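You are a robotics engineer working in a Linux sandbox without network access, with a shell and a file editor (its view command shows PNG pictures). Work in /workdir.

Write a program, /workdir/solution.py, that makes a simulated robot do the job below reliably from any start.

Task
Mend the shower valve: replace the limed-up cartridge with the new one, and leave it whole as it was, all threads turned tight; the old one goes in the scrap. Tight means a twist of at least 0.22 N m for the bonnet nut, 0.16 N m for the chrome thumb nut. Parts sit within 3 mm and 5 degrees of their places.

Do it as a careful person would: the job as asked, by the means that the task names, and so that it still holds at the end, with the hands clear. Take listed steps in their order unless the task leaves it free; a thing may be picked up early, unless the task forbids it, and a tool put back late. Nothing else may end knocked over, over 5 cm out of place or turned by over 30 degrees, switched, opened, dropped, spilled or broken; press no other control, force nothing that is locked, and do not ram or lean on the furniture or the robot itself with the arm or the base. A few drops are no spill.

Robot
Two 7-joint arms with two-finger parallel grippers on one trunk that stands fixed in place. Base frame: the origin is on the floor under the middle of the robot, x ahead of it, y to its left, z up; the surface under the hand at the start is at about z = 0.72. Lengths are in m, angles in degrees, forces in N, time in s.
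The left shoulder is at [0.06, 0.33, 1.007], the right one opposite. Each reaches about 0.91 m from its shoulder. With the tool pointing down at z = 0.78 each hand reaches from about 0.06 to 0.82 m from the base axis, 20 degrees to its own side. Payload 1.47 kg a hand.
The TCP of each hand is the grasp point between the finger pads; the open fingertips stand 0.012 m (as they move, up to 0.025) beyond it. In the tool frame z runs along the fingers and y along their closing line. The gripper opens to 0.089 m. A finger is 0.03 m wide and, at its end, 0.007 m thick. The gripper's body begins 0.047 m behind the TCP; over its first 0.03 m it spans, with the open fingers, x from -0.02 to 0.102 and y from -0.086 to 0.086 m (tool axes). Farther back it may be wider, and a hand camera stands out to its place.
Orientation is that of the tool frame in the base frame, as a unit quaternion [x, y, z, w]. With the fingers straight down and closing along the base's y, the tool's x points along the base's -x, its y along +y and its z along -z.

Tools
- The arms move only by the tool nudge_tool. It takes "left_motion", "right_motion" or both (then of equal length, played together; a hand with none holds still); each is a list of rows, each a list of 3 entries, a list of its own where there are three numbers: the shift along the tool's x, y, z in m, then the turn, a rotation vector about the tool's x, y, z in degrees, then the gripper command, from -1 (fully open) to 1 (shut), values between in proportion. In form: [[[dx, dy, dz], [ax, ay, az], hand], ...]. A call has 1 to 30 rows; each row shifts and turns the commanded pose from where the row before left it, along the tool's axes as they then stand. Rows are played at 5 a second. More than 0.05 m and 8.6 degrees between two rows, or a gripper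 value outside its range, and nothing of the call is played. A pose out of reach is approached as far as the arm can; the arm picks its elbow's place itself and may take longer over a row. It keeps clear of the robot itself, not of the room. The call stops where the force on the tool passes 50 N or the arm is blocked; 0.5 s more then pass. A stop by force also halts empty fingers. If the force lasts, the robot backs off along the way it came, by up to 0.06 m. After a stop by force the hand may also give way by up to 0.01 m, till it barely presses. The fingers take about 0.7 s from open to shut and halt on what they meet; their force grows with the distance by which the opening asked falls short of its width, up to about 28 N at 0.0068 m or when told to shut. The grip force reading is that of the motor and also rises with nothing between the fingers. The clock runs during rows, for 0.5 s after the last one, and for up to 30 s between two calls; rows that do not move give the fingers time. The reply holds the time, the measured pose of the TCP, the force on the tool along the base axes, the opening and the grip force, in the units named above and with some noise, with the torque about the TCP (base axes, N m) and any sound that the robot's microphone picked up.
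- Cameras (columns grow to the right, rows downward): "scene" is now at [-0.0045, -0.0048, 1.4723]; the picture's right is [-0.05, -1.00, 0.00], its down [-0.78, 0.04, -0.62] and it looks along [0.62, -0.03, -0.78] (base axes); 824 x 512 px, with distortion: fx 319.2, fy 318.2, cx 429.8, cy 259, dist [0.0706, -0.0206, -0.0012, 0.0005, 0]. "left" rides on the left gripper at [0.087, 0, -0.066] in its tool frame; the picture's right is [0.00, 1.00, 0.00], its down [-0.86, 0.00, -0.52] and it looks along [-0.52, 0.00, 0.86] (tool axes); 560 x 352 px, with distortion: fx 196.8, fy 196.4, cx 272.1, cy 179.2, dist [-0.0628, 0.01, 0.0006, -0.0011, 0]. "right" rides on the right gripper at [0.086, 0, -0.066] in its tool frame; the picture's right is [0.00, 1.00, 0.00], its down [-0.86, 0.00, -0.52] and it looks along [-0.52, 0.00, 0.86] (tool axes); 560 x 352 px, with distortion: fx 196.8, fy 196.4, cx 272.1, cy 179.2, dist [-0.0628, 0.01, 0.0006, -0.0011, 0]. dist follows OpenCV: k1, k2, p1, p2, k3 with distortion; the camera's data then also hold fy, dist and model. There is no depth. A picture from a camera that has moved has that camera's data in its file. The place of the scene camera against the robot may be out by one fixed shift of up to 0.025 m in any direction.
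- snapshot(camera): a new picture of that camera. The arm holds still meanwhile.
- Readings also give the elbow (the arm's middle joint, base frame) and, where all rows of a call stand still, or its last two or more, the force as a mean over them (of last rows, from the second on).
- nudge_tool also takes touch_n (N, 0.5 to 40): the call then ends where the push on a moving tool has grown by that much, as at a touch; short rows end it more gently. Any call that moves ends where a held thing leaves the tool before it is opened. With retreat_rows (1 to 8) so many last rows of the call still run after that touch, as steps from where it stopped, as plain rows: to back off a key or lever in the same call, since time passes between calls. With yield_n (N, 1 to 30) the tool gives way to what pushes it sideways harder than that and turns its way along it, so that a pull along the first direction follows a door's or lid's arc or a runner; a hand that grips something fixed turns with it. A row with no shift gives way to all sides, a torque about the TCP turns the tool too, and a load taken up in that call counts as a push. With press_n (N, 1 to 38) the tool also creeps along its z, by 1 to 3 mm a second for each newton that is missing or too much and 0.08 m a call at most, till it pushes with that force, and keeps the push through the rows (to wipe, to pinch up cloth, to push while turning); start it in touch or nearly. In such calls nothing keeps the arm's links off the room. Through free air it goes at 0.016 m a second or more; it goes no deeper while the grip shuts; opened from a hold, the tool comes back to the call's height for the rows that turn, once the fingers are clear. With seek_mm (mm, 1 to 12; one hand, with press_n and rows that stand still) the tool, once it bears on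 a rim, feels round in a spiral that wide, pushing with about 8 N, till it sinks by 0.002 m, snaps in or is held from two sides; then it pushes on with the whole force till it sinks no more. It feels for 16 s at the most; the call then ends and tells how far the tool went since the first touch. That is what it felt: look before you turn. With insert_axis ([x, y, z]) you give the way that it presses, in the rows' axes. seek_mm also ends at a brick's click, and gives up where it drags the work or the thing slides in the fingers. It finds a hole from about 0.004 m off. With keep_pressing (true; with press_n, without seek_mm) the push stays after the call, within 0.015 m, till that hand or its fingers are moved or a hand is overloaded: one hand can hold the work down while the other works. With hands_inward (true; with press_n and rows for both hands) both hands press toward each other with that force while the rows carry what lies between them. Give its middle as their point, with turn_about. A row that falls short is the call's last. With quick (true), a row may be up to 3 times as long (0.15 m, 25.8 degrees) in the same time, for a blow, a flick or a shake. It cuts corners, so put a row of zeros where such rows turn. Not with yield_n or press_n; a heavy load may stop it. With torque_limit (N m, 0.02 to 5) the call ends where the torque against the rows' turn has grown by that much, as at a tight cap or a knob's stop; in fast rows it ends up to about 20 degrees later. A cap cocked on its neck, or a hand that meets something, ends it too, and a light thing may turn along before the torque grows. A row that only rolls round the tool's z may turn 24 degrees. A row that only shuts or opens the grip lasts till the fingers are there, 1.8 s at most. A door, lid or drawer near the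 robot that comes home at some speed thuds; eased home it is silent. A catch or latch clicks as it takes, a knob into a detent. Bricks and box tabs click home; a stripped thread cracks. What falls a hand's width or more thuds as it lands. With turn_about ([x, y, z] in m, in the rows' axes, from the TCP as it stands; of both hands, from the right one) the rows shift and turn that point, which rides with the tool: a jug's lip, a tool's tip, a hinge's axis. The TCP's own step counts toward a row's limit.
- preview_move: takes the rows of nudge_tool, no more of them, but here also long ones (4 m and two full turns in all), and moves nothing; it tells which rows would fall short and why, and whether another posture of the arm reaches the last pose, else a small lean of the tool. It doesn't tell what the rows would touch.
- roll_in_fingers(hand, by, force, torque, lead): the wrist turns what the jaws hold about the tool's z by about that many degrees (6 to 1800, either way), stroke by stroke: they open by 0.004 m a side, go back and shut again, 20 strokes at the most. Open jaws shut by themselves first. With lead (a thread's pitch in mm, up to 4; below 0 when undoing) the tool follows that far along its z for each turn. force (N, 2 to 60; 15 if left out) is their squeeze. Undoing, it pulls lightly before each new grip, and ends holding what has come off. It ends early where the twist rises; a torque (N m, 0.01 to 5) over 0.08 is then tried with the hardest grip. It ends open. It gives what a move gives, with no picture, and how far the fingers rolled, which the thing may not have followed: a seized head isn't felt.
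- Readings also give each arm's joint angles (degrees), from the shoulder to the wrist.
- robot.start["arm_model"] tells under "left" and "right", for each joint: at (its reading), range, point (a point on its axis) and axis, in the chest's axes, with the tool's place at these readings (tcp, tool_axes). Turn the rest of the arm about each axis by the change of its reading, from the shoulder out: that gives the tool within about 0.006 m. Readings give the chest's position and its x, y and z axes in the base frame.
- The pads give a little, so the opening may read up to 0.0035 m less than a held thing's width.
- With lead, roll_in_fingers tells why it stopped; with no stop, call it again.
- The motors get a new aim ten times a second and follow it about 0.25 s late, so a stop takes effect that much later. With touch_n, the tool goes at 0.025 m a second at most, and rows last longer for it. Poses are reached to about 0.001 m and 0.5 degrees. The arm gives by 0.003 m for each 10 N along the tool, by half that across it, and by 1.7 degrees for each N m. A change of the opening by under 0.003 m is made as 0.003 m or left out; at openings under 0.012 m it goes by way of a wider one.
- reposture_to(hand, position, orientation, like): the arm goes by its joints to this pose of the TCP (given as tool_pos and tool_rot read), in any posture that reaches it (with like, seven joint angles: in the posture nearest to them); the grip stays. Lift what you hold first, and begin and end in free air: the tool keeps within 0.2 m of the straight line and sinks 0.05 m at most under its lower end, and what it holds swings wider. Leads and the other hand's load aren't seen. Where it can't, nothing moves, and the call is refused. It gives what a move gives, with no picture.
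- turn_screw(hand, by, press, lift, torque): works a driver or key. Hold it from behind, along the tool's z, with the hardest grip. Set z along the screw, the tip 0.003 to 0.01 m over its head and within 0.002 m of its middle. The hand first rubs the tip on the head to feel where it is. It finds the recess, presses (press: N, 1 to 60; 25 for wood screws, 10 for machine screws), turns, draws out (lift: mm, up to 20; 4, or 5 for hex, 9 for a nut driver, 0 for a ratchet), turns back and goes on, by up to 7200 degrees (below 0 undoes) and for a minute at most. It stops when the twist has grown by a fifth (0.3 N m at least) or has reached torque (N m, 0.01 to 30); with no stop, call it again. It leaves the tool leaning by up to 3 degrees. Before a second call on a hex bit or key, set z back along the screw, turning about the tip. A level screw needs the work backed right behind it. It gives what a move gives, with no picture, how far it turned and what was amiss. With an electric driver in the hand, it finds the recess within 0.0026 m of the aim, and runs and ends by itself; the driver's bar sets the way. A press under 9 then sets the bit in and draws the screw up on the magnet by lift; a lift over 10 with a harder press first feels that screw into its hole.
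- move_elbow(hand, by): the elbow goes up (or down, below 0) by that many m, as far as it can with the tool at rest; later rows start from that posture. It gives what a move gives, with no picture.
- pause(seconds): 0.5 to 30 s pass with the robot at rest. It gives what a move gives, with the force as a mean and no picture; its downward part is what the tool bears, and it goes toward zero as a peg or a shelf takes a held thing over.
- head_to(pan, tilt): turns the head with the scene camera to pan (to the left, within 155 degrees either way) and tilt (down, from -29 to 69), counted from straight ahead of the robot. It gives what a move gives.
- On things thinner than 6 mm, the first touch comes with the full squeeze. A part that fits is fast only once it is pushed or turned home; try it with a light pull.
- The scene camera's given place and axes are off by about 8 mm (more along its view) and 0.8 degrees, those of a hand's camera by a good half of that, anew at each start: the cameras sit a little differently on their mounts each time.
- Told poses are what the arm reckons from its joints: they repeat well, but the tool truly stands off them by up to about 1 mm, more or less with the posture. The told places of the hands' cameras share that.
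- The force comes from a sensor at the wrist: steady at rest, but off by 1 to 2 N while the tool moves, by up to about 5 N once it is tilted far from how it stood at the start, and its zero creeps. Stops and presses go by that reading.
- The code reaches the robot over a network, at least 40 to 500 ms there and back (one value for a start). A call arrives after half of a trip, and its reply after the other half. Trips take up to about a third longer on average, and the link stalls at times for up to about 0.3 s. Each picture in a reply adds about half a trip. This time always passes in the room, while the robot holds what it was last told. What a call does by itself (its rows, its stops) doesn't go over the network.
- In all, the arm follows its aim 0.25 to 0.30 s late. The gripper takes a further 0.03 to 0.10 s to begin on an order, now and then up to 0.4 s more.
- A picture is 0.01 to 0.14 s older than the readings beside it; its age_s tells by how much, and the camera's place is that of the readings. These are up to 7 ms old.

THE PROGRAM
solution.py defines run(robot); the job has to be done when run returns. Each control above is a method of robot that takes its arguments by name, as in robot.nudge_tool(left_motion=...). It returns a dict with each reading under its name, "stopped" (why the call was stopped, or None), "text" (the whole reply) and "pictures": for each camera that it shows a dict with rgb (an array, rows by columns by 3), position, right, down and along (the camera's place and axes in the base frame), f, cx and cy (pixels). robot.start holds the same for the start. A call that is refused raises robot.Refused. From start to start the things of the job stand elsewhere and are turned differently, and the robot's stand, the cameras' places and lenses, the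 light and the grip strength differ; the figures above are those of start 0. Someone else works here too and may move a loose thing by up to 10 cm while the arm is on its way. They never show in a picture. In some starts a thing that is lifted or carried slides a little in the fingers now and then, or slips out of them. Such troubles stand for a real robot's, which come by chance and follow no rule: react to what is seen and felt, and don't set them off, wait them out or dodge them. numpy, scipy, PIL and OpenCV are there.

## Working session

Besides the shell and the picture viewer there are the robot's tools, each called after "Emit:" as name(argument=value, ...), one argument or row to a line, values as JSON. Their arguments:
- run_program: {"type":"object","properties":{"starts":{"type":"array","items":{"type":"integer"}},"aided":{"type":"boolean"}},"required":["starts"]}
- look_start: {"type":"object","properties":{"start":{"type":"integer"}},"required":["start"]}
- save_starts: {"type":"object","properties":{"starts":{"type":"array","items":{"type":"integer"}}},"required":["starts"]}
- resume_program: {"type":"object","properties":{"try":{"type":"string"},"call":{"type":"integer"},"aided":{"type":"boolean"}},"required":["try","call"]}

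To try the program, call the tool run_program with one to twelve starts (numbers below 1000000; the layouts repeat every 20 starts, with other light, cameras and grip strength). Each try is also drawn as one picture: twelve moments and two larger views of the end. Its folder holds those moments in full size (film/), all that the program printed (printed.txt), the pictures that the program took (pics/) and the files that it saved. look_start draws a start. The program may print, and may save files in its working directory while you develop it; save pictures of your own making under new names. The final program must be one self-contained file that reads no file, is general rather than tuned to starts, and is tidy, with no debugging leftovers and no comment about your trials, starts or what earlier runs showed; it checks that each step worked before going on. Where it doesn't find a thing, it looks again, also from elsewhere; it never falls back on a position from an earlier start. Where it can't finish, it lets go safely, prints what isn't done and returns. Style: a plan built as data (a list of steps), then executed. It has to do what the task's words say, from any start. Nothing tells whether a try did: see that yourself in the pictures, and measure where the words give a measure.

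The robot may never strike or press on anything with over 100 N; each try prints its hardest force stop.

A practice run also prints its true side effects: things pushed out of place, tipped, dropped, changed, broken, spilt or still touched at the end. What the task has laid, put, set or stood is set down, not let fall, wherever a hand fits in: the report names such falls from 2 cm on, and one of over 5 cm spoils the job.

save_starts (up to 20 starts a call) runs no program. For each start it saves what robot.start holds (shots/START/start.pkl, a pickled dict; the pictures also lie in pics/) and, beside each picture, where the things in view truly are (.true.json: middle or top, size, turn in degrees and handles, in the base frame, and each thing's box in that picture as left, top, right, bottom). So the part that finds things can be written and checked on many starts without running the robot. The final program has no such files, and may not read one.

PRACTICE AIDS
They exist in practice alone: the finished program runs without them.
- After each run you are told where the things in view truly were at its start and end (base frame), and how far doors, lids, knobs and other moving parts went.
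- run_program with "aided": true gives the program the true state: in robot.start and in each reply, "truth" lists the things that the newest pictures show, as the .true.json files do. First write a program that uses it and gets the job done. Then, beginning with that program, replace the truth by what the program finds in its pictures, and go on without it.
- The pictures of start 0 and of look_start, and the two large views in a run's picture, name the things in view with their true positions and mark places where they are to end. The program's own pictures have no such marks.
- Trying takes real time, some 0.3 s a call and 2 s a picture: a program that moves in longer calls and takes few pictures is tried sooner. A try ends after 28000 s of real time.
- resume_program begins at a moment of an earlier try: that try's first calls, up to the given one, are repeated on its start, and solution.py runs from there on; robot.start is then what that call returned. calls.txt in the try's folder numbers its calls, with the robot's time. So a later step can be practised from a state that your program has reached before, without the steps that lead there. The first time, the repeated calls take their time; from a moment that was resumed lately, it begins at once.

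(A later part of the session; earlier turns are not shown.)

Emit:
run_program(
  starts=[200,201,202,203,204,205,206,207,208,209,210,211],
)

```text
start 200: the program ran to its end; ended at 1620 s after 378 calls; force stops 0; side effects: none; picture: runs/036_start200/film.png
truly, at the start (base frame, m): new cartridge middle [0.526, -0.301, 0.77], turned -111.0 degrees; face plate middle [0.525, -0.05, 0.814], turned -90.0 degrees; stop ring middle [0.525, -0.05, 0.83], turned -90.0 degrees; shower handle middle [0.505, -0.05, 0.85], turned -90.0 degrees; chrome thumb nut middle [0.525, 0.01, 0.814], turned -90.0 degrees; chrome thumb nut middle [0.525, -0.11, 0.814], turned -90.0 degrees; scrap top [0.685, 0.31, 0.724], turned -90.0 degrees; scrap tray middle [0.685, 0.31, 0.735], turned -90.0 degrees
truly, at the end (base frame, m): face plate middle [0.526, -0.049, 0.814], turned -90.0 degrees; shower handle middle [0.506, -0.05, 0.85], turned -91.0 degrees; chrome thumb nut middle [0.525, 0.01, 0.814], turned -19.0 degrees; chrome thumb nut middle [0.525, -0.11, 0.814], turned 4.0 degrees; limed-up cartridge middle [0.686, 0.308, 0.774], turned 60.0 degrees; scrap top [0.685, 0.31, 0.724], turned -90.0 degrees
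The valve is mended.

start 201: the program ran to its end; ended at 1677 s after 447 calls; force stops 0; side effects: none; picture: runs/036_start201/film.png
truly, at the start (base frame, m): new cartridge middle [0.62, -0.125, 0.77], turned 96.0 degrees; face plate middle [0.575, 0.05, 0.814], turned -90.0 degrees; stop ring middle [0.575, 0.05, 0.83], turned -90.0 degrees; shower handle middle [0.555, 0.05, 0.85], turned -90.0 degrees; chrome thumb nut middle [0.575, 0.11, 0.814], turned -90.0 degrees; chrome thumb nut middle [0.575, -0.01, 0.814], turned -90.0 degrees; scrap top [0.735, 0.41, 0.724], turned -90.0 degrees
truly, at the end (base frame, m): face plate middle [0.576, 0.051, 0.814], turned -90.0 degrees; shower handle middle [0.555, 0.05, 0.85], turned -91.0 degrees; chrome thumb nut middle [0.575, 0.11, 0.814], turned 33.0 degrees; chrome thumb nut middle [0.575, -0.01, 0.814], turned 49.0 degrees; limed-up cartridge middle [0.738, 0.408, 0.774], turned 60.0 degrees; scrap top [0.735, 0.41, 0.724], turned -90.0 degrees
undo the left thumb nut: the left thumb nut slipped out of the fingers
fit the handle: the fingers did not close on the handle
The valve is mended.

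start 202: the program ran to its end; ended at 1541 s after 376 calls; force stops 0; side effects: none; picture: runs/036_start202/film.png
truly, at the start (base frame, m): new cartridge middle [0.513, -0.296, 0.77], turned 123.0 degrees; face plate middle [0.575, -0.1, 0.814], turned -90.0 degrees; shower handle middle [0.555, -0.1, 0.85], turned -90.0 degrees; chrome thumb nut middle [0.575, -0.04, 0.814], turned -90.0 degrees; chrome thumb nut middle [0.575, -0.16, 0.814], turned -90.0 degrees; scrap top [0.735, 0.26, 0.724], turned -90.0 degrees
truly, at the end (base frame, m): face plate middle [0.575, -0.099, 0.814], turned -90.0 degrees; shower handle middle [0.555, -0.1, 0.85], turned -90.0 degrees; chrome thumb nut middle [0.575, -0.04, 0.814], turned -11.0 degrees; chrome thumb nut middle [0.575, -0.16, 0.814], turned 81.0 degrees; limed-up cartridge middle [0.737, 0.258, 0.774], turned 60.0 degrees; scrap top [0.735, 0.26, 0.724], turned -90.0 degrees
The valve is mended.

start 203: the program ran to its end; ended at 2413 s after 672 calls; force stops 0; side effects: valve nut0 on the floor; picture: runs/036_start203/film.png
truly, at the start (base frame, m): new cartridge middle [0.738, -0.179, 0.77], turned -118.0 degrees; face plate middle [0.575, -0.05, 0.814], turned -90.0 degrees; stop ring middle [0.575, -0.05, 0.83], turned -90.0 degrees; shower handle middle [0.555, -0.05, 0.85], turned -90.0 degrees; chrome thumb nut middle [0.575, 0.01, 0.814], turned -90.0 degrees; chrome thumb nut middle [0.575, -0.11, 0.814], turned -90.0 degrees; scrap top [0.735, 0.31, 0.724], turned -90.0 degrees
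truly, at the end (base frame, m): new cartridge middle [0.573, -0.05, 0.806], turned -90.0 degrees; face plate middle [0.575, -0.05, 0.814], turned -90.0 degrees; stop ring middle [0.594, 0.389, 0.725], turned -90.0 degrees; shower handle middle [0.528, 0.312, 0.735], turned -89.0 degrees; chrome thumb nut middle [0.456, -0.801, 0.013], turned -4.0 degrees; chrome thumb nut middle [0.575, -0.11, 0.814], turned -108.0 degrees; limed-up cartridge middle [0.737, 0.305, 0.774], turned 60.0 degrees; scrap top [0.735, 0.31, 0.724], turned -90.0 degrees
take off the handle: the handle slipped out of the fingers
screw on the left thumb nut: the left thumb nut slipped out of the fingers
screw on the left thumb nut: the fingers did not close on the left thumb nut
screw on the left thumb nut: the fingers did not close on the left thumb nut
screw on the left thumb nut: the fingers did not close on the left thumb nut
screw on the left thumb nut: the fingers did not close on the left thumb nut
screw on the left thumb nut: the fingers did not close on the left thumb nut
screw on the left thumb nut: the fingers did not close on the left thumb nut
screw on the left thumb nut: the fingers did not close on the left thumb nut
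Stopped: 8 attempts failed. Not done: screw on the left thumb nut; fit the stop ring; fit the handle; take the hands clear.

start 204: the program ran to its end; ended at 1553 s after 395 calls; force stops 0; side effects: none; picture: runs/036_start204/film.png
truly, at the start (base frame, m): new cartridge middle [0.465, -0.406, 0.77], turned 159.0 degrees; face plate middle [0.375, 0.0, 0.814], turned -90.0 degrees; shower handle middle [0.355, 0.0, 0.85], turned -90.0 degrees; chrome thumb nut middle [0.375, 0.06, 0.814], turned -90.0 degrees; chrome thumb nut middle [0.375, -0.06, 0.814], turned -90.0 degrees; scrap top [0.535, 0.36, 0.724], turned -90.0 degrees
truly, at the end (base frame, m): face plate middle [0.375, -0.001, 0.814], turned -90.0 degrees; shower handle middle [0.355, 0.0, 0.85], turned -89.0 degrees; chrome thumb nut middle [0.375, 0.06, 0.814], turned 9.0 degrees; chrome thumb nut middle [0.375, -0.06, 0.814], turned -72.0 degrees; limed-up cartridge middle [0.536, 0.359, 0.774], turned 60.0 degrees; scrap top [0.535, 0.36, 0.724], turned -90.0 degrees; scrap tray middle [0.535, 0.36, 0.735], turned -90.0 degrees
The valve is mended.

start 205: the program ran to its end; ended at 1652 s after 377 calls; force stops 0; side effects: none; picture: runs/036_start205/film.png
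truly, at the start (base frame, m): new cartridge middle [0.408, -0.257, 0.77], turned -103.0 degrees; face plate middle [0.475, -0.05, 0.814], turned -90.0 degrees; shower handle middle [0.455, -0.05, 0.85], turned -90.0 degrees; chrome thumb nut middle [0.475, 0.01, 0.814], turned -90.0 degrees; chrome thumb nut middle [0.475, -0.11, 0.814], turned -90.0 degrees; scrap top [0.635, 0.31, 0.724], turned -90.0 degrees; shower valve leaflet middle [0.736, -0.121, 0.853], turned -87.0 degrees
truly, at the end (base frame, m): face plate middle [0.475, -0.05, 0.814], turned -90.0 degrees; shower handle middle [0.456, -0.05, 0.85], turned -90.0 degrees; chrome thumb nut middle [0.475, 0.01, 0.814], turned -3.0 degrees; chrome thumb nut middle [0.475, -0.11, 0.814], turned 113.0 degrees; limed-up cartridge middle [0.638, 0.307, 0.774], turned 60.0 degrees; scrap top [0.635, 0.31, 0.724], turned -90.0 degrees
The valve is mended.

start 206: the program ran to its end; ended at 1683 s after 380 calls; force stops 0; side effects: none; picture: runs/036_start206/film.png
truly, at the start (base frame, m): new cartridge middle [0.697, -0.141, 0.77], turned 169.0 degrees; face plate middle [0.575, 0.05, 0.814], turned -90.0 degrees; stop ring middle [0.575, 0.05, 0.83], turned -90.0 degrees; shower handle middle [0.555, 0.05, 0.85], turned -90.0 degrees; chrome thumb nut middle [0.575, 0.11, 0.814], turned -90.0 degrees; chrome thumb nut middle [0.575, -0.01, 0.814], turned -90.0 degrees; scrap top [0.735, 0.41, 0.724], turned -90.0 degrees
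truly, at the end (base frame, m): face plate middle [0.575, 0.05, 0.814], turned -90.0 degrees; shower handle middle [0.556, 0.049, 0.85], turned -90.0 degrees; chrome thumb nut middle [0.575, 0.11, 0.814], turned -12.0 degrees; chrome thumb nut middle [0.575, -0.01, 0.814], turned -71.0 degrees; limed-up cartridge middle [0.735, 0.406, 0.774], turned 60.0 degrees; scrap top [0.735, 0.41, 0.724], turned -90.0 degrees
fit the handle: the fingers did not close on the handle
The valve is mended.

start 207: the program ran to its end; ended at 1802 s after 466 calls; force stops 0; side effects: none; picture: runs/036_start207/film.png
truly, at the start (base frame, m): new cartridge middle [0.717, -0.307, 0.77], turned 133.0 degrees; face plate middle [0.525, -0.1, 0.814], turned -90.0 degrees; stop ring middle [0.525, -0.1, 0.83], turned -90.0 degrees; shower handle middle [0.505, -0.1, 0.85], turned -90.0 degrees; chrome thumb nut middle [0.525, -0.04, 0.814], turned -90.0 degrees; chrome thumb nut middle [0.525, -0.16, 0.814], turned -90.0 degrees; scrap top [0.685, 0.26, 0.724], turned -90.0 degrees; scrap tray middle [0.685, 0.26, 0.735], turned -90.0 degrees
truly, at the end (base frame, m): face plate middle [0.526, -0.1, 0.814], turned -90.0 degrees; shower handle middle [0.505, -0.1, 0.85], turned -90.0 degrees; chrome thumb nut middle [0.525, -0.04, 0.814], turned -24.0 degrees; chrome thumb nut middle [0.525, -0.16, 0.814], turned -71.0 degrees; limed-up cartridge middle [0.688, 0.26, 0.774], turned 149.0 degrees; scrap top [0.685, 0.26, 0.724], turned -90.0 degrees
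put the old cartridge in the scrap: the old cartridge slipped out of the fingers
put the old cartridge in the scrap: the old cartridge slipped out of the fingers
The valve is mended.

start 208: the program ran to its end; ended at 1530 s after 367 calls; force stops 0; side effects: none; picture: runs/036_start208/film.png
truly, at the start (base frame, m): new cartridge middle [0.557, -0.332, 0.77], turned 99.0 degrees; face plate middle [0.375, 0.0, 0.814], turned -90.0 degrees; shower handle middle [0.355, 0.0, 0.85], turned -90.0 degrees; chrome thumb nut middle [0.375, 0.06, 0.814], turned -90.0 degrees; chrome thumb nut middle [0.375, -0.06, 0.814], turned -90.0 degrees; scrap top [0.535, 0.36, 0.724], turned -90.0 degrees; scrap tray middle [0.535, 0.36, 0.735], turned -90.0 degrees; shower valve leaflet middle [0.735, -0.051, 0.853], turned -73.0 degrees
truly, at the end (base frame, m): face plate middle [0.375, 0.0, 0.814], turned -90.0 degrees; shower handle middle [0.355, -0.001, 0.85], turned -90.0 degrees; chrome thumb nut middle [0.375, 0.06, 0.814], turned 5.0 degrees; chrome thumb nut middle [0.375, -0.06, 0.814], turned -70.0 degrees; limed-up cartridge middle [0.537, 0.357, 0.774], turned 60.0 degrees; scrap top [0.535, 0.36, 0.724], turned -90.0 degrees; scrap tray middle [0.535, 0.36, 0.735], turned -90.0 degrees
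The valve is mended.

start 209: the program ran to its end; ended at 1600 s after 397 calls; force stops 0; side effects: none; picture: runs/036_start209/film.png
truly, at the start (base frame, m): new cartridge middle [0.736, -0.299, 0.77], turned 108.0 degrees; face plate middle [0.425, 0.0, 0.814], turned -90.0 degrees; shower handle middle [0.405, 0.0, 0.85], turned -90.0 degrees; chrome thumb nut middle [0.425, 0.06, 0.814], turned -90.0 degrees; chrome thumb nut middle [0.425, -0.06, 0.814], turned -90.0 degrees; scrap top [0.585, 0.36, 0.724], turned -90.0 degrees; scrap tray middle [0.585, 0.36, 0.735], turned -90.0 degrees; shower valve leaflet middle [0.676, 0.035, 0.853], turned -81.0 degrees
truly, at the end (base frame, m): face plate middle [0.425, 0.001, 0.814], turned -90.0 degrees; shower handle middle [0.406, 0.0, 0.85], turned -90.0 degrees; chrome thumb nut middle [0.425, 0.06, 0.814], turned 5.0 degrees; chrome thumb nut middle [0.425, -0.06, 0.814], turned -146.0 degrees; limed-up cartridge middle [0.587, 0.356, 0.774], turned 60.0 degrees; scrap top [0.585, 0.36, 0.724], turned -90.0 degrees; scrap tray middle [0.585, 0.36, 0.735], turned -90.0 degrees
screw on the right thumb nut: the fingers did not close on the right thumb nut
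The valve is mended.

start 210: the program ran to its end; ended at 1666 s after 371 calls; force stops 0; side effects: none; picture: runs/036_start210/film.png
truly, at the start (base frame, m): new cartridge middle [0.72, -0.066, 0.77], turned 66.0 degrees; face plate middle [0.575, 0.05, 0.814], turned -90.0 degrees; stop ring middle [0.575, 0.05, 0.83], turned -90.0 degrees; shower handle middle [0.555, 0.05, 0.85], turned -90.0 degrees; chrome thumb nut middle [0.575, 0.11, 0.814], turned -90.0 degrees; chrome thumb nut middle [0.575, -0.01, 0.814], turned -90.0 degrees; scrap top [0.735, 0.41, 0.724], turned -90.0 degrees
truly, at the end (base frame, m): face plate middle [0.575, 0.05, 0.814], turned -90.0 degrees; shower handle middle [0.556, 0.049, 0.85], turned -91.0 degrees; chrome thumb nut middle [0.575, 0.11, 0.814], turned -11.0 degrees; chrome thumb nut middle [0.575, -0.01, 0.814], turned -71.0 degrees; limed-up cartridge middle [0.737, 0.407, 0.774], turned 60.0 degrees; scrap top [0.735, 0.41, 0.724], turned -90.0 degrees
The valve is mended.

start 211: the program ran to its end; ended at 1590 s after 404 calls; force stops 0; side effects: none; picture: runs/036_start211/film.png
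truly, at the start (base frame, m): new cartridge middle [0.462, -0.355, 0.77], turned 125.0 degrees; face plate middle [0.475, 0.0, 0.814], turned -90.0 degrees; stop ring middle [0.475, 0.0, 0.83], turned -90.0 degrees; shower handle middle [0.455, 0.0, 0.85], turned -90.0 degrees; chrome thumb nut middle [0.475, 0.06, 0.814], turned -90.0 degrees; chrome thumb nut middle [0.475, -0.06, 0.814], turned -90.0 degrees; scrap top [0.635, 0.36, 0.724], turned -90.0 degrees; shower valve leaflet middle [0.719, -0.103, 0.853], turned -104.0 degrees; scrap tray middle [0.635, 0.36, 0.735], turned -90.0 degrees
truly, at the end (base frame, m): face plate middle [0.475, 0.0, 0.814], turned -90.0 degrees; shower handle middle [0.456, -0.001, 0.85], turned -90.0 degrees; chrome thumb nut middle [0.475, 0.06, 0.814], turned 3.0 degrees; chrome thumb nut middle [0.475, -0.06, 0.814], turned 16.0 degrees; limed-up cartridge middle [0.638, 0.357, 0.774], turned 60.0 degrees; scrap top [0.635, 0.36, 0.724], turned -90.0 degrees; scrap tray middle [0.635, 0.36, 0.735], turned -90.0 degrees
The valve is mended.
```

```bash
cd /workdir; ls; ls runs | tail -20; wc -l solution.py; ls runs/036_start203; cat runs/036_start203/printed.txt
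```

```text
dev
pics
runs
shots
solution.py
start0
033_start41
033_start50
034_start41
034_start50
035_start50
035_start55
035_start56
035_start57
036_start200
036_start201
036_start202
036_start203
036_start204
036_start205
036_start206
036_start207
036_start208
036_start209
036_start210
036_start211
1703 solution.py
calls.txt
film
film.png
pics
printed.txt
solution.py
take off the handle: the handle slipped out of the fingers
screw on the left thumb nut: the left thumb nut slipped out of the fingers
screw on the left thumb nut: the fingers did not close on the left thumb nut
screw on the left thumb nut: the fingers did not close on the left thumb nut
screw on the left thumb nut: the fingers did not close on the left thumb nut
screw on the left thumb nut: the fingers did not close on the left thumb nut
screw on the left thumb nut: the fingers did not close on the left thumb nut
screw on the left thumb nut: the fingers did not close on the left thumb nut
screw on the left thumb nut: the fingers did not close on the left thumb nut
Stopped: 8 attempts failed. Not done: screw on the left thumb nut; fit the stop ring; fit the handle; take the hands clear.
```

View /workdir/runs/036_start203/film.png

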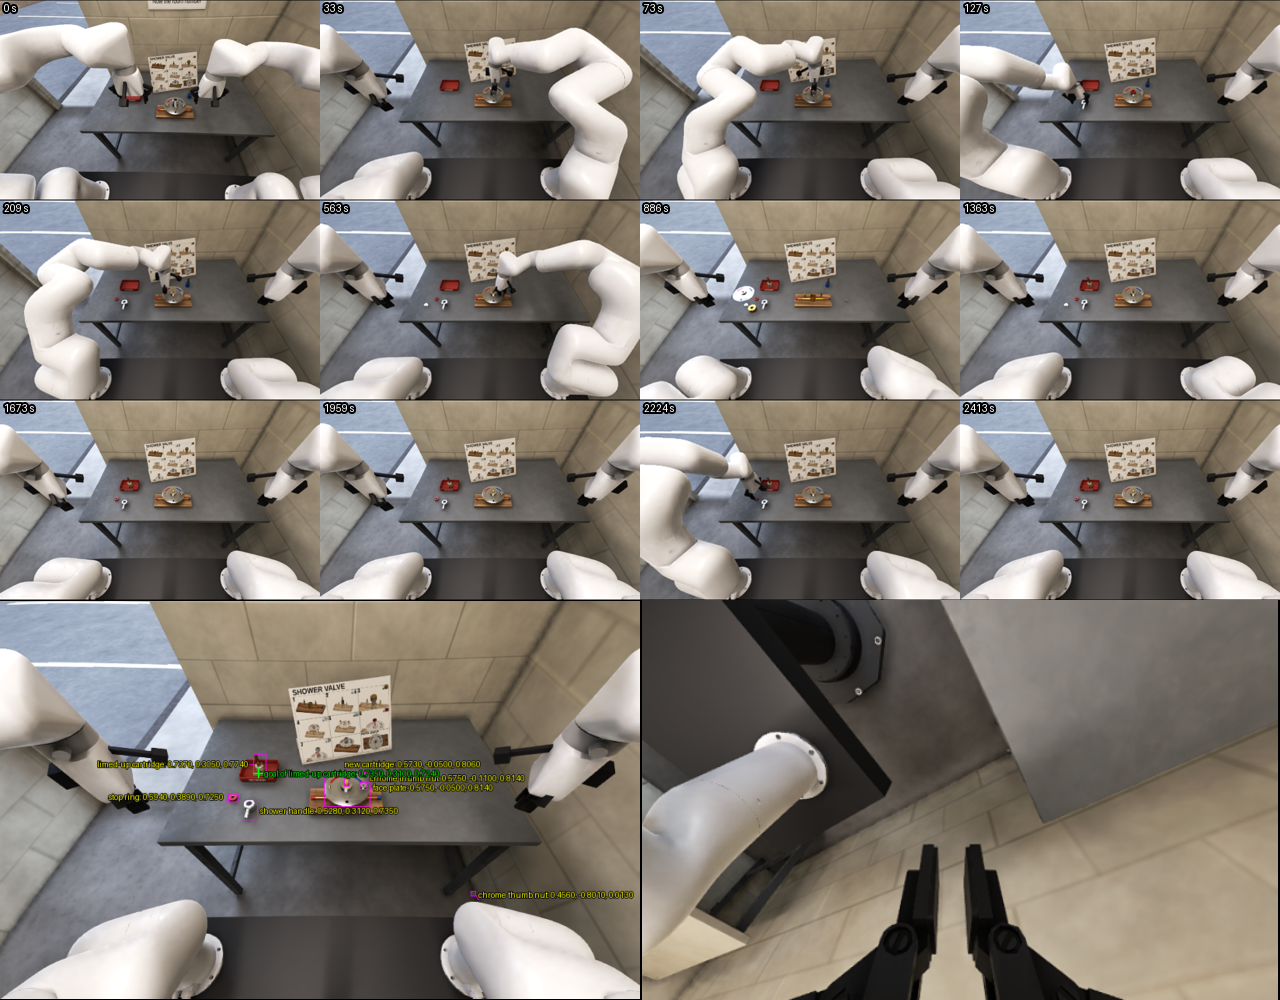

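```bash
cd /workdir/dev/src; wc -l *; cat 0_head.py 5_job.py
```

```text
   27 0_head.py
  159 1_geom.py
  157 2_parts.py
  299 3a_pictures.py
  153 3b_fallen.py
  215 4_arm.py
  656 5_job.py
   47 6_plan.py
 1713 total
"""Mends the shower valve: strips it, swaps its cartridge and builds it up again.

Lengths are in m, angles in degrees, forces in N. All frames have z up. A part's frame lies in
the middle of its underside, the valve's on the table under its stem with the lever along -x.
A hand's frame lies at the TCP; its jaws close along y and its camera sits on the -x side.
"""
import re
from dataclasses import dataclass, field, replace
from itertools import product

import cv2
import numpy as np
from scipy.ndimage import maximum_filter1d
from scipy.optimize import least_squares
from scipy.spatial.transform import Rotation as Rot

TABLE_HEIGHT = 0.72     # roughly; each hand feels for the exact height
ATTEMPTS = 8


class Setback(Exception):
    """Something went wrong that a fresh attempt at the step may cure."""


class Trouble(Exception):
    """The job cannot go on."""


# ---------------------------------------------------------------- the work

class Bench:
    """The two arms, and what is known of where things are."""

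    def __init__(self, robot):
        self.robot = robot
        self.arms = {name: Arm(robot, name) for name in ("left", "right")}
        self.working = None             # the arm that is over the table
        self.overview = None            # the head camera's picture of how it all began
        self.valve = None
        self.tray = None
        self.clutter = np.zeros((0, 4))     # the leaflet, and spots that turned out not to be free
        self.fitted = set(AS_FOUND)     # the parts on the valve
        self.loose = {}                 # the poses of the parts that stand about
        self.lost = None                # a part whose pose is no longer known, and its last one
        self.blocked = []               # hand poses in which gripping it has failed

    # ------------------------------------------------------------ getting about

    def seat(self, part):
        return (self.arms[part.hand].valve or self.valve) @ Pose(part.seat)

    def obstacles(self, but=None):
        rows = [self.clutter, posts(VALVE_BODY, self.valve)]
        rows += [posts(TRAY_BODY, self.tray)] if self.tray else []
        rows += [posts(part.body, self.seat(part)) for part in self.fitted if part is not but]
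        rows += [posts(part.body, pose) for part, pose in self.loose.items() if part is not but]
        return np.vstack(rows)

    def awkwardness(self, arm, pose, gap=None, but=None):
        """Zero for a hand pose that is well within reach and clear of things, else more."""
        body = arm.body(pose, gap)
        room = room_between(body, self.obstacles(but))
        beyond = np.max(np.abs(body[:, 1] - self.valve.position[1]) + body[:, 3]) - TABLE_REACH[2] - 0.06
        return (max(0.02 - room, 0) * 100 + (max(abs(arm.overreach(pose)) - 0.01, 0) + max(beyond, 0)) * 200
                + max(abs(arm.off_middle(pose)) - WRIST_SWING, 0) / 10)

    def route(self, arm, goal):
        """The way to a pose over whatever stands in between; a load is kept as low as that allows."""
        def levelled(pose):
            return [Pose(pose.position, pose.yaw)] if pose.tilt > 10 else []

        start, step = arm.aim, 0.025 if arm.load else 0.035
        turn = arm.turn_to(start, arm.wound(), goal)
        standing = np.vstack([self.obstacles(), [*self.valve.raised(0.015).position, np.inf]])
        lowest = -np.inf if arm.load else max(start.z, goal.z)
        routes = []
        for corner in (start.position / 2 + goal.position / 2, (start.position[0], goal.position[1], goal.z),
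                       (goal.position[0], start.position[1], goal.z)):
            stops = [start, *levelled(start), Pose(corner, start.yaw + turn / 2), *levelled(goal), goal]
            across = [start] + [pose for a, b in zip(stops, stops[1:]) for pose in path(a, b, step)]
            for _ in range(2):
                needed = [max(pose.z + rise_to_clear(arm.body(pose), standing, 0.02), lowest) for pose in across]
                heights = np.minimum(np.maximum.accumulate(needed), np.maximum.accumulate(needed[::-1])[::-1])
                heights = maximum_filter1d(np.maximum(heights, np.minimum(start.z, goal.z)), 3)
                across = [arm.within_reach(pose.at_height(z)) for pose, z in zip(across, heights)]
            length = sum(apart(a.position, b.position) for a, b in zip(across, across[1:]))
            routes.append((length + heights.max() + heights.mean(), across))
        stops = [start] + min(routes, key=lambda route: route[0])[1] + [goal]
        return [start] + [pose for a, b in zip(stops, stops[1:])
                          for pose in path(a, b, 0.02 if apart(a.position, b.position) < 0.01 else 0.036)]

    def cross(self, arm, goal):
        """Goes to a pose by its route, or back again if it is stopped."""
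        poses = self.route(arm, goal)
        arrived = arm.follow(poses[1:])
        self.check_hold(arm)
        if not arrived and difference(arm.pose, goal) > 0.025:
            reached = int(np.argmin([difference(arm.pose, pose) for pose in poses]))
            arm.follow(path(arm.aim, poses[reached], 0.02) + poses[:reached][::-1])
            raise Setback(f"the {arm.name} arm was stopped on its way")

    def travel(self, arm, goal):
        """The same, but an empty arm first brings its elbow up, lest its shoulder run into a stop."""
        if not arm.load and abs(arm.reading("joint angles")[2]) > 90:
            self.withdraw(arm)
        elif not arm.load and arm.elbow_out > 0.08:
            arm.raise_elbow()
        self.cross(arm, goal)

    def withdraw(self, arm):
        """Takes a hand up and to its own side, out of the other's way and the head camera's."""
        pose = Pose([0.33, 0.42 * arm.side, 1.05], 120 * arm.side)
        if arm.posture is None:
            middle = arm.aim.turned(arm.turn_to(arm.aim, arm.wound(), pose) / 2)
            middle = middle.moved_to(middle.position / 2 + pose.position / 2)
            arm.follow(path(arm.aim, middle, 0.035) + path(middle, pose, 0.035))
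        elif arm.reading("joint angles")[5] * arm.posture[5] < 0:      # the wrist has flipped over
            arm.move(arm.within_reach(arm.aim.at_height(pose.z + 0.05)))
            arm.move(arm.aim.moved_to(pose.position).raised(0.05))
        else:
            self.cross(arm, pose)
        arm.raise_elbow()
        arm.posture = arm.posture or list(arm.reading("joint angles"))
        note(f"posture off {np.round(np.subtract(arm.reading('joint angles'), arm.posture))}")
        if np.abs(np.subtract(arm.reading("joint angles"), arm.posture)).max() > 50:
            arm.reposture(pose)

    def use(self, hand):
        arm = self.arms[hand]
        if self.working not in (None, arm):
            self.withdraw(self.working)
        self.working = arm
        return arm

    # ------------------------------------------------------------ looking

    def survey(self):
        """Finds the valve, the tray, the leaflet and the new cartridge with the head camera."""
        for arm in self.arms.values():
            self.withdraw(arm)
        for pan, tilt in ((0, 52), (0, 40), (0, 64), (25, 52), (-25, 52)):
            self.robot.head_to(pan=pan, tilt=tilt)
            view = View(self.robot.snapshot(camera="scene")["pictures"]["scene"])
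            face = find_arcs(view, (0.5, 0.0), TABLE_HEIGHT + FACE_HEIGHT, 0.4, 0.003)
            if face:
                break
        else:
            raise Trouble("the valve was not found")
        self.overview, self.valve = view, face.at_height(TABLE_HEIGHT)
        self.clutter = find_leaflet(view, self.valve)
        self.tray, _ = find_tray(view, self.valve.position, self.valve.z, 0.7)
        cartridge = find_blue(view, self.valve, 0.7)
        if cartridge:
            self.loose[NEW_CARTRIDGE] = cartridge

    def correct_survey(self, valve):
        """Moves all that the head camera saw by as much as it had the valve wrong."""
        shift = valve.position - self.valve.position
        self.valve = valve
        self.overview.position += shift
        self.clutter = self.clutter + [*shift, 0]
        self.tray = self.tray and self.tray.moved_to(self.tray.position + shift)
        self.loose = {part: pose.moved_to(pose.position + shift) for part, pose in self.loose.items()}

    def gauge(self, hand):
        """Measures the valve's pose, and the camera's mounting, as one arm reckons them."""
        arm = self.use(hand)
        views = []
        for yaw, offset, height in ((90, 0.04, 0.30), (60, 0.087, 0.23), (90, 0, 0.19), (180, 0.07, 0.19),
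                                    (270, 0, 0.19)):
            yaw *= arm.side
            self.travel(arm, Pose(self.valve.position + offset * heading(yaw) + (0, 0, height), yaw))
            view = arm.look()
            face = find_arcs(view, self.valve.position, self.valve.z + FACE_HEIGHT, 0.03 if views else 0.1)
            if face and not views and not any(other.valve for other in self.arms.values()):
                self.correct_survey(face.at_height(self.valve.z))
            views.append((view, face))
        valve, _ = fit_valve(views, self.valve)

        arm.jaws(0.0)
        above = HANDLE.seat[2] + HANDLE.height + fingertips(0.0)
        self.travel(arm, Pose(valve.point([0, 0, above + 0.02]), 180 * arm.side))
        if not arm.feel(valve.z + above - 0.02, force=2.5, step=0.001):
            raise Setback("the handle was not felt where the pictures show it")
        table = arm.pose.z - above
        arm.move(arm.aim.raised(0.02))
        arm.valve, arm.mount = fit_valve(views, self.valve, table)
        self.correct_survey(arm.valve)

    def viewpoint(self, arm, spot, radius, height, yaw):
        """A hand pose, with about that yaw, from which the camera looks down on a spot."""
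        options = []
        for turn in (0, 30, -30, 60, -60, 90, -90, 135, -135, 180):
            for extra in (0.0, 0.03, 0.06, 0.1):
                offset = (CAMERA_OFFSET - 0.5 * radius) * heading(yaw + turn)
                pose = arm.within_reach(Pose(spot + offset + (0, 0, height + extra), yaw + turn))
                missed = apart(pose.position, spot + offset)
                options.append((self.awkwardness(arm, pose) + abs(turn) / 300 + 5 * extra + 30 * missed, pose))
        return min(options, key=lambda option: option[0])[1]

    def look_for(self, arm, part, guess, reach, extra=0.0, turn=0.0):
        height = max(0.09, part.height + 0.04, 2.2 * part.radius) + extra
        guess = guess.at_height(arm.valve.z)
        yaw = self.best_grip(arm, part, guess).yaw + turn
        self.travel(arm, self.viewpoint(arm, guess.position, part.radius, height, yaw))
        return recognise(arm.look(), part, guess, reach, self.taken(part) + [(self.valve.position, 0.08)])

    def taken(self, but):
        """The places and radii of the other loose parts."""
        return [(pose.position, 0.8 * part.body[0][2]) for part, pose in self.loose.items() if part is not but]

    def locate(self, arm, part):
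        """Finds a part that stands on the table, at or near the place where it was last seen."""
        last = self.loose.get(part) or self.valve @ Pose([*part.aside, 0])
        for reach, extra, turn in ((0.14, 0.0, 0), (0.18, 0.05, 100), (0.18, 0.05, -100)):
            guess, pose = last, self.look_for(arm, part, last, reach, extra, turn)
            for _ in range(3):
                if pose is None:
                    break
                askew = abs(wrap(pose.yaw - guess.yaw)) if part is HANDLE else 0
                self.loose[part] = pose
                if apart(pose.position, guess.position) < 0.012 and askew < 10 and not extra:
                    return pose
                guess, extra = pose, 0.0
                pose = self.look_for(arm, part, guess, 0.14)
        self.loose.pop(part, None)
        self.lost = part, last
        raise Setback(f"the {part.name} no longer stands where it stood")

    def locate_tray(self, arm):
        """Finds the tray from above: where it was last seen, or else anywhere on the arm's side of the table."""
        sighted = self.tray
        for y, x in product((0.45, 0.3, 0.15), (-0.05, 0.1)):
            spot = sighted.position if sighted else self.valve.point([x, y * arm.side, 0])
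            self.travel(arm, self.viewpoint(arm, spot, 0.08, 0.24, 240))
            sighted, whole = find_tray(arm.look(), spot, arm.valve.z, 0.3)
            self.tray = sighted or self.tray
            if whole:
                return
        raise Setback("the scrap tray was not found")

    # ------------------------------------------------------------ holding

    def best_grip(self, arm, part, pose):
        """The hand pose for gripping a part that suits both its place and its seat."""
        def cost(grip):
            places = [pose] if part.thread else [pose, self.seat(part)]
            return sum(self.awkwardness(arm, place @ grip, part.width + 0.016, part) * weight
                       + abs(arm.off_middle(place @ grip) + 60 * arm.side) / 1000
                       for place, weight in zip(places, (1.0, 0.3)))

        return pose @ min((Pose([0, 0, part.hold], yaw) for yaw in part.grips), key=cost)

    def grip(self, arm, part, pose):
        hand = self.best_grip(arm, part, pose)
        arm.jaws(part.width + 0.016)
        above = part.height - part.hold + fingertips(arm.gap)
        self.travel(arm, hand.raised(above + 0.025))
        if arm.feel(hand.z + 0.001, force=4.0, step=0.004):
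            raise Setback(f"the fingers met something on their way down to the {part.name}")
        arm.settle(hand)
        arm.jaws(0.0)
        if abs(arm.gap - part.width) > 0.003:
            raise Setback(f"the fingers did not close on the {part.name}")
        self.note_hold(arm, part, pose)

    def note_hold(self, arm, part, pose):
        """Notes a part's pose in the jaws, which have centred it between them."""
        held = arm.pose.inverse() @ pose
        yaw = 90 * round(held.yaw / 90) if part.width < 0.02 else held.yaw
        arm.load, arm.held, arm.width = part, Pose([held.position[0], 0, held.position[2]], yaw), part.width
        self.loose.pop(part, None)

    def check_hold(self, arm):
        part = arm.load
        if part and arm.gap < arm.width - 0.004:
            self.lost, arm.load = (part, arm.pose @ arm.held), None
            self.fitted.discard(part)
            raise Setback(f"the {part.name} slipped out of the fingers")

    def check_slide(self, arm):
        """Sees with the hand's camera how far the held part has slid down or tipped in the fingers."""
        self.check_hold(arm)
        part, held = arm.load, find_in_hand(arm.look(), arm.load, arm.pose, arm.held)
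        if held is None:
            self.lost = part, arm.pose @ arm.held
            raise Setback(f"the {part.name} does not sit square in the fingers")
< truncated lines 297-385 >
...d(thread.length).position, arm.aim.yaw))
        while True:
            rolled, why = arm.roll(by=1800, force=30, lead=thread.pitch, torque=thread.tight + 0.05)
            turned += max(rolled, 90)
            arm.jaws(part.width + 0.012)
            left = 0.0 if "twist" in why else max(thread.length - turned / 360 * thread.pitch / 1000, 0)
            arm.settle(Pose(hand.raised(left).position, arm.aim.yaw))
            if "twist" in why:
                return
            if turned > 2 * 360 * thread.length / (thread.pitch / 1000):
                raise Setback(f"the {part.name} did not catch on its thread")

    def tighten(self, arm, part):
        """Turns a nut on in small steps, in a full grip, till the wrist at rest bears enough twist."""
        hand, still = self.seat(part).raised(part.hold), (np.zeros(3), np.zeros(3))
        for margin in (0.07, 0.05, 0.03):
            arm.move(Pose(hand.position, arm.aim.yaw - np.clip(arm.wound(), -170, 170) / 2))
            arm.settle(Pose(hand.position, arm.aim.yaw))
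            wanted, borne = arm.twist + part.thread.tight + margin, 0
            arm.jaws(0.0)
            for _ in range(25):
                arm.play([(np.zeros(3), np.array([0, 0, -2.0])), still])
                borne += arm.twist >= wanted
                if borne == 3:
                    break
            arm.aim = arm.pose
            arm.jaws(part.width + 0.012)
            if borne == 3:
                return
        raise Setback(f"the {part.name} did not come tight")

    def insert(self, arm, part):
        """Lowers the held part onto its seat or its thread, feeling for the way if it catches."""
        seat = self.seat(part).raised(part.thread.length if part.thread else 0.0)
        if part.thread:
            seat = seat.turned(arm.aim.yaw - arm.wound() + arm.held.yaw - seat.yaw)
        entry, lowest = seat.at_height(self.valve.z + part.entry + 0.005), seat.z + part.hold - 0.004

        def seated():
            self.check_hold(arm)
            return arm.underside < seat.z + 0.002

        self.travel(arm, entry.raised(0.025) @ arm.held.inverse())
        for turn in (0, 3, -3):
            self.check_slide(arm)
            if arm.held.z < -part.hold - 0.02:
                raise Setback(f"the {part.name} has slid to the very fingertips")
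            arm.settle(entry.turned(turn) @ arm.held.inverse(), 0.0005)
            arm.feel(lowest, force=4.0, step=0.0015)
            if not seated():
                self.check_slide(arm)
            if not seated():
                arm.rest(5, press_n=8, seek_mm=3)
                upright = entry.turned(turn).moved_to((arm.pose @ arm.held).position)
                arm.move(upright @ arm.held.inverse())
            if not seated():
                arm.feel(lowest, force=6.0, step=0.0015)
            self.fitted.add(part)
            if seated():
                return
            self.lift_clear(arm, 12.0)
        raise Setback(f"the {part.name} would not go onto its seat")

    def standing_proud(self, arm, part):
        """Presses lightly on a fitted part's top; gives how far above its place that is."""
        gap = 0.55 * part.width if part.width > 0.02 else 0.0
        top = Pose(self.seat(part).raised(part.height + fingertips(gap)).position, arm.aim.yaw)
        arm.move(arm.aim.at_height(top.z + 0.018), 0.01)
        arm.jaws(gap)
        arm.move(top.raised(0.018))
        arm.feel(top.z - 0.006, force=4.0, step=0.0015)
        proud = arm.pose.z - top.z
        arm.move(top.raised(0.02), 0.01)
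        return proud

    # ------------------------------------------------------------ the steps

    def lift_off(self, arm, part):
        self.grip(arm, part, self.seat(part))
        if part.thread:
            arm.load = None
            self.unscrew(arm, part)
        self.lift_clear(arm, 12.0 if part.thread else 35.0)

    def take_off(self, part):
        """Takes a part off the valve and stands it on the table."""
        arm = self.use(part.hand)
        if part in self.fitted:
            self.lift_off(arm, part)
        if arm.load:
            self.put_aside(arm)

    def scrap(self, part):
        """Takes a part off the valve and stands it in the tray."""
        arm = self.use(part.hand)
        if part in self.fitted:
            self.lift_off(arm, part)
        if not arm.load:
            self.grip(arm, part, self.locate(arm, part))
        self.locate_tray(arm)
        poses = [Pose(self.tray.position + (0, 0, TRAY_FLOOR), yaw) for yaw in range(0, 360, 30)]
        self.set_down(arm, min(poses, key=lambda pose: self.awkwardness(arm, pose.raised(0.06) @ arm.held.inverse())
                               + abs(wrap(pose.yaw - arm.held.yaw - arm.aim.yaw)) / 1000))
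        self.locate_tray(arm)
        if apart(self.loose[part].position, self.tray.position) > min(TRAY_SIZE) / 2 - part.radius:
            raise Setback(f"the {part.name} does not stand in the tray")

    def fit(self, part):
        """Puts a part from the table onto the valve; a nut is turned tight."""
        arm = self.use(part.hand)
        if arm.load:
            self.put_aside(arm)
        if part in self.fitted:
            self.take_off(part)
        self.grip(arm, part, self.locate(arm, part))
        self.insert(arm, part)
        if part.thread:
            self.screw_down(arm, part)
            self.tighten(arm, part)
        else:
            self.release(arm)
        proud = self.standing_proud(arm, part)
        note(f"proud {proud * 1000:.1f}")
        if abs(proud) > 0.002:
            raise Setback(f"the {part.name} is {proud * 1000:.0f} mm off its height")
        if part is HANDLE:
            seat = self.seat(part)
            self.travel(arm, self.viewpoint(arm, seat.position, part.radius, 0.11, arm.aim.yaw))
            pose = recognise(arm.look(), part, seat, 0.01)
            note(f"handle yaw {pose and pose.yaw - seat.yaw}")
            if pose is None or abs(wrap(pose.yaw - seat.yaw)) > 3 or apart(pose.position, seat.position) > 0.002:
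                raise Setback("the handle does not sit as it did")

    def clear_hands(self):
        if self.working:
            self.withdraw(self.working)
            self.working = None

    # ------------------------------------------------------------ when things go wrong

    def floors(self, part):
        """A function that lists the heights on which a fallen part may rest near a place."""
        standing, seat, entry = self.obstacles(), self.seat(part), self.valve.z + part.entry
        standing = standing[(standing[:, 3] > 0.015) & (standing[:, 2] < self.valve.z + 0.14)]

        def near(place):
            heights = [self.valve.z, *standing[np.hypot(*(standing[:, :2] - place).T) < standing[:, 3] + 0.02, 2]]
            if apart(place, seat.position) < 0.015 + 0.45 * part.span:
                heights += [*np.arange(seat.z, entry, 0.008), entry]
            heights = np.sort(heights)
            return heights[np.diff(heights, prepend=0) > 0.0035]

        return near

    def vacant(self, lie):
        """Whether no other part is known to be where a fallen one seems to lie."""
        others = [(other, self.seat(other)) for other in self.fitted - {OLD_CARTRIDGE, NEW_CARTRIDGE}]
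        return all(np.linalg.norm(lie[:3] - pose.point(other.middle)) > 0.8 * other.body[0][2]
                   for other, pose in others + list(self.loose.items()))

    def sightings(self, arm, part, spot, reach, height):
        """Looks at a spot from three sides; gives the pictures and the lies in which they may show a part."""
        views, middle = [], -arm.off_middle(Pose(spot))
        for turn in (-105, 0, 105):
            self.travel(arm, self.viewpoint(arm, spot, 0.75 * (height + 0.066), height, middle + turn))
            views.append(arm.look())
        return views, list(filter(self.vacant, scan(views, part, spot, reach, self.floors(part))))

    def examine(self, arm, part, spot):
        """The pose of a fallen part that lies at a spot, as seen from close by, or None."""
        best, clearest = None, 0.4
        for _ in range(2):
            views, lies = self.sightings(arm, part, spot, part.span + 0.012, max(0.09, 1.6 * part.span))
            lie, clear, _ = likeliest_lie(views, part, lies, self.floors(part)) if lies else (None, 0, 0)
            note(f"close {lie is not None and lie.round(4).tolist()} {clear:.2f}")
            if clear < 0.25 or not self.vacant(lie):
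                break
            if clear > clearest:
                best, clearest = lying(part, lie), clear - 0.1
            spot, aimed_at = np.array([*lie[:2], max(part.bottom(lying(part, lie)), self.valve.z)]), spot
            if np.linalg.norm(spot - aimed_at) < 0.02:
                break
        return best

    def leads(self, arm, part, last):
        """Spots where a lost part may lie: where it was, what is new to the head camera, what the hand's sees."""
        arm.jaws(FULL_OPENING)
        if apart(last.position, self.seat(part).position) < 0.015:
            yield self.seat(part).position
        elif part.bottom(last) < self.valve.z + 0.02:
            yield np.array([*last.point(part.middle)[:2], self.valve.z])
        self.clear_hands()
        view = View(self.robot.snapshot(camera="scene")["pictures"]["scene"])
        view.position = self.overview.position
        known = [self.clutter + (0.03, 0, 0, 0)] + [posts(other.body, self.seat(other)) for other in AS_FOUND]
        known += [posts(other.body, pose) for other, pose in self.loose.items()]
        places = find_changes(self.overview, view, self.valve, np.vstack(known))
        self.use(arm.name)
        yield from [place - (0, 0, 0.01) for place in places
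                    if abs(arm.overreach(Pose(place))) < 0.07 and arm.side * place[1] > -0.25][:4]
        for spot in (last.at_height(self.valve.z).position, self.valve.position):
            views, lies = self.sightings(arm, part, spot, 0.15, 0.23)
            fits = sorted((fit_lie(views, part, lie) for lie in distinct(lies, part, 10)), key=lambda fit: -fit[1])
            note(f"wide {[(f[0].round(3).tolist(), round(float(f[1]), 2)) for f in fits[:4]]}")
            for lie, clear, _ in fits[:3]:
                if clear > 0.25 and self.vacant(lie):
                    yield np.array([*lie[:2], part.bottom(lying(part, lie))])

    def search(self, arm, part, last):
        """Finds a part however it lies."""
        for spot in self.leads(arm, part, last):
            pose = self.examine(arm, part, spot)
            if pose:
                return pose
        raise Setback(f"the {part.name} was not found")

    def lay_down(self, arm, pitch):
        """Sets the held part on a free spot, with the hand at a pitch; how it comes to rest is yet to be seen."""
        for _ in range(3):
            there = self.free_spot(arm, turn_y(pitch) @ arm.held.rotation) @ arm.held.inverse()
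            self.travel(arm, there.raised(0.035))
            if not arm.feel(there.z + 0.012, force=3.0, step=0.004):
                arm.feel(there.z - 0.005, force=2.0, step=0.001)
            self.check_hold(arm)
            if arm.pose.z < there.z + 0.012:
                break
            self.clutter = np.vstack([self.clutter, posts(arm.load.body, arm.pose @ arm.held)])
        self.lost = arm.load, arm.pose @ arm.held
        self.release(arm)

    def turn_up(self, arm, part, pose):
        """Takes a fallen part and sets it on a free spot, upright or else on its side."""
        def cost(option):
            merit, hand, width, _ = option
            awkwardness = self.awkwardness(arm, hand, width + 0.012)
            tried = sum(difference(hand, other) < 0.025 for other in self.blocked)
            return merit + awkwardness + 3 * max(awkwardness - 1.8, 0) + 2 * tried

        options = list(regrips(part, pose))
        if not options:
            raise Setback(f"the {part.name} lies so that it cannot be gripped")
        _, hand, width, pitch = min(options, key=cost)
        note(f"regrip {_:.2f} awk {self.awkwardness(arm, hand, width + 0.012):.2f} tilt {hand.tilt:.0f} width {width} end {pitch}")
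        self.blocked.append(hand)
        arm.jaws(width + 0.012)
        self.travel(arm, hand.raised(0.04))
        arm.settle(hand.raised(0.04))
        if arm.feel(hand.z, force=3.0, step=0.002) and arm.pose.z > hand.z + 0.003:
            raise Setback(f"the fingers met something on their way down to the {part.name}")
        arm.jaws(0.0)
        if abs(arm.gap - width) > 0.005:
            raise Setback(f"the fingers did not close on the {part.name}")
        arm.load, arm.held, arm.width = part, arm.pose.inverse() @ pose, arm.gap
        self.lift_clear(arm, 12.0)
        self.blocked = []
        self.lay_down(arm, pitch)

    def stands_ready(self, arm, part, pose):
        """Whether a part stands upright on the bare table, where it is easy to grip."""
        in_tray = self.tray and apart(pose.position, self.tray.position) < 0.09
        if pose.tilt > 4 or pose.z > self.valve.z + 0.003 or in_tray:
            return False
        return self.awkwardness(arm, self.best_grip(arm, part, pose), part.width + 0.016) < 1

    def recover(self):
        """Finds the lost part and brings it upright onto the table, unless it has fallen onto its seat."""
        part = self.lost[0]
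        arm, seat = self.use(part.hand), self.seat(part)
        if arm.load:
            self.lay_down(arm, 0.0)
        for _ in range(2 * ATTEMPTS):
            pose = self.search(arm, *self.lost)
            if pose.tilt < 4 and apart(pose.position, seat.position) < 0.004 and pose.z < seat.z + 0.008:
                self.fitted.add(part)
            elif self.stands_ready(arm, part, pose):
                self.loose[part] = Pose(pose.position, (pose if part is HANDLE else self.lost[1]).yaw)
            else:
                self.lost = part, pose
                self.turn_up(arm, part, pose)
                continue
            self.lost = None
            return
        raise Trouble(f"the {part.name} could not be stood upright")

    def back_off(self):
        """After a setback: an empty hand opens if it is shut on something, and the hand rises."""
        arm = self.working
        if arm is None:
            return
        arm.aim = arm.pose
        if not arm.load and arm.opening == 0:
            arm.jaws(arm.gap + 0.014)
        joint = arm.side * arm.reading("joint angles")[6]
        unwind = -15 * np.sign(joint) if abs(joint) > 170 else 0
        arm.move(arm.aim.raised(0.04).turned(unwind), 0.005, touch_n=20.0)

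    def give_up(self):
        """Sets what is held on the table and takes the hands clear."""
        arm = self.working
        for _ in range(2):
            try:
                if arm and arm.load:
                    self.lay_down(arm, 0.0)
                self.clear_hands()
                return
            except (Setback, self.robot.Refused):
                self.back_off()
```

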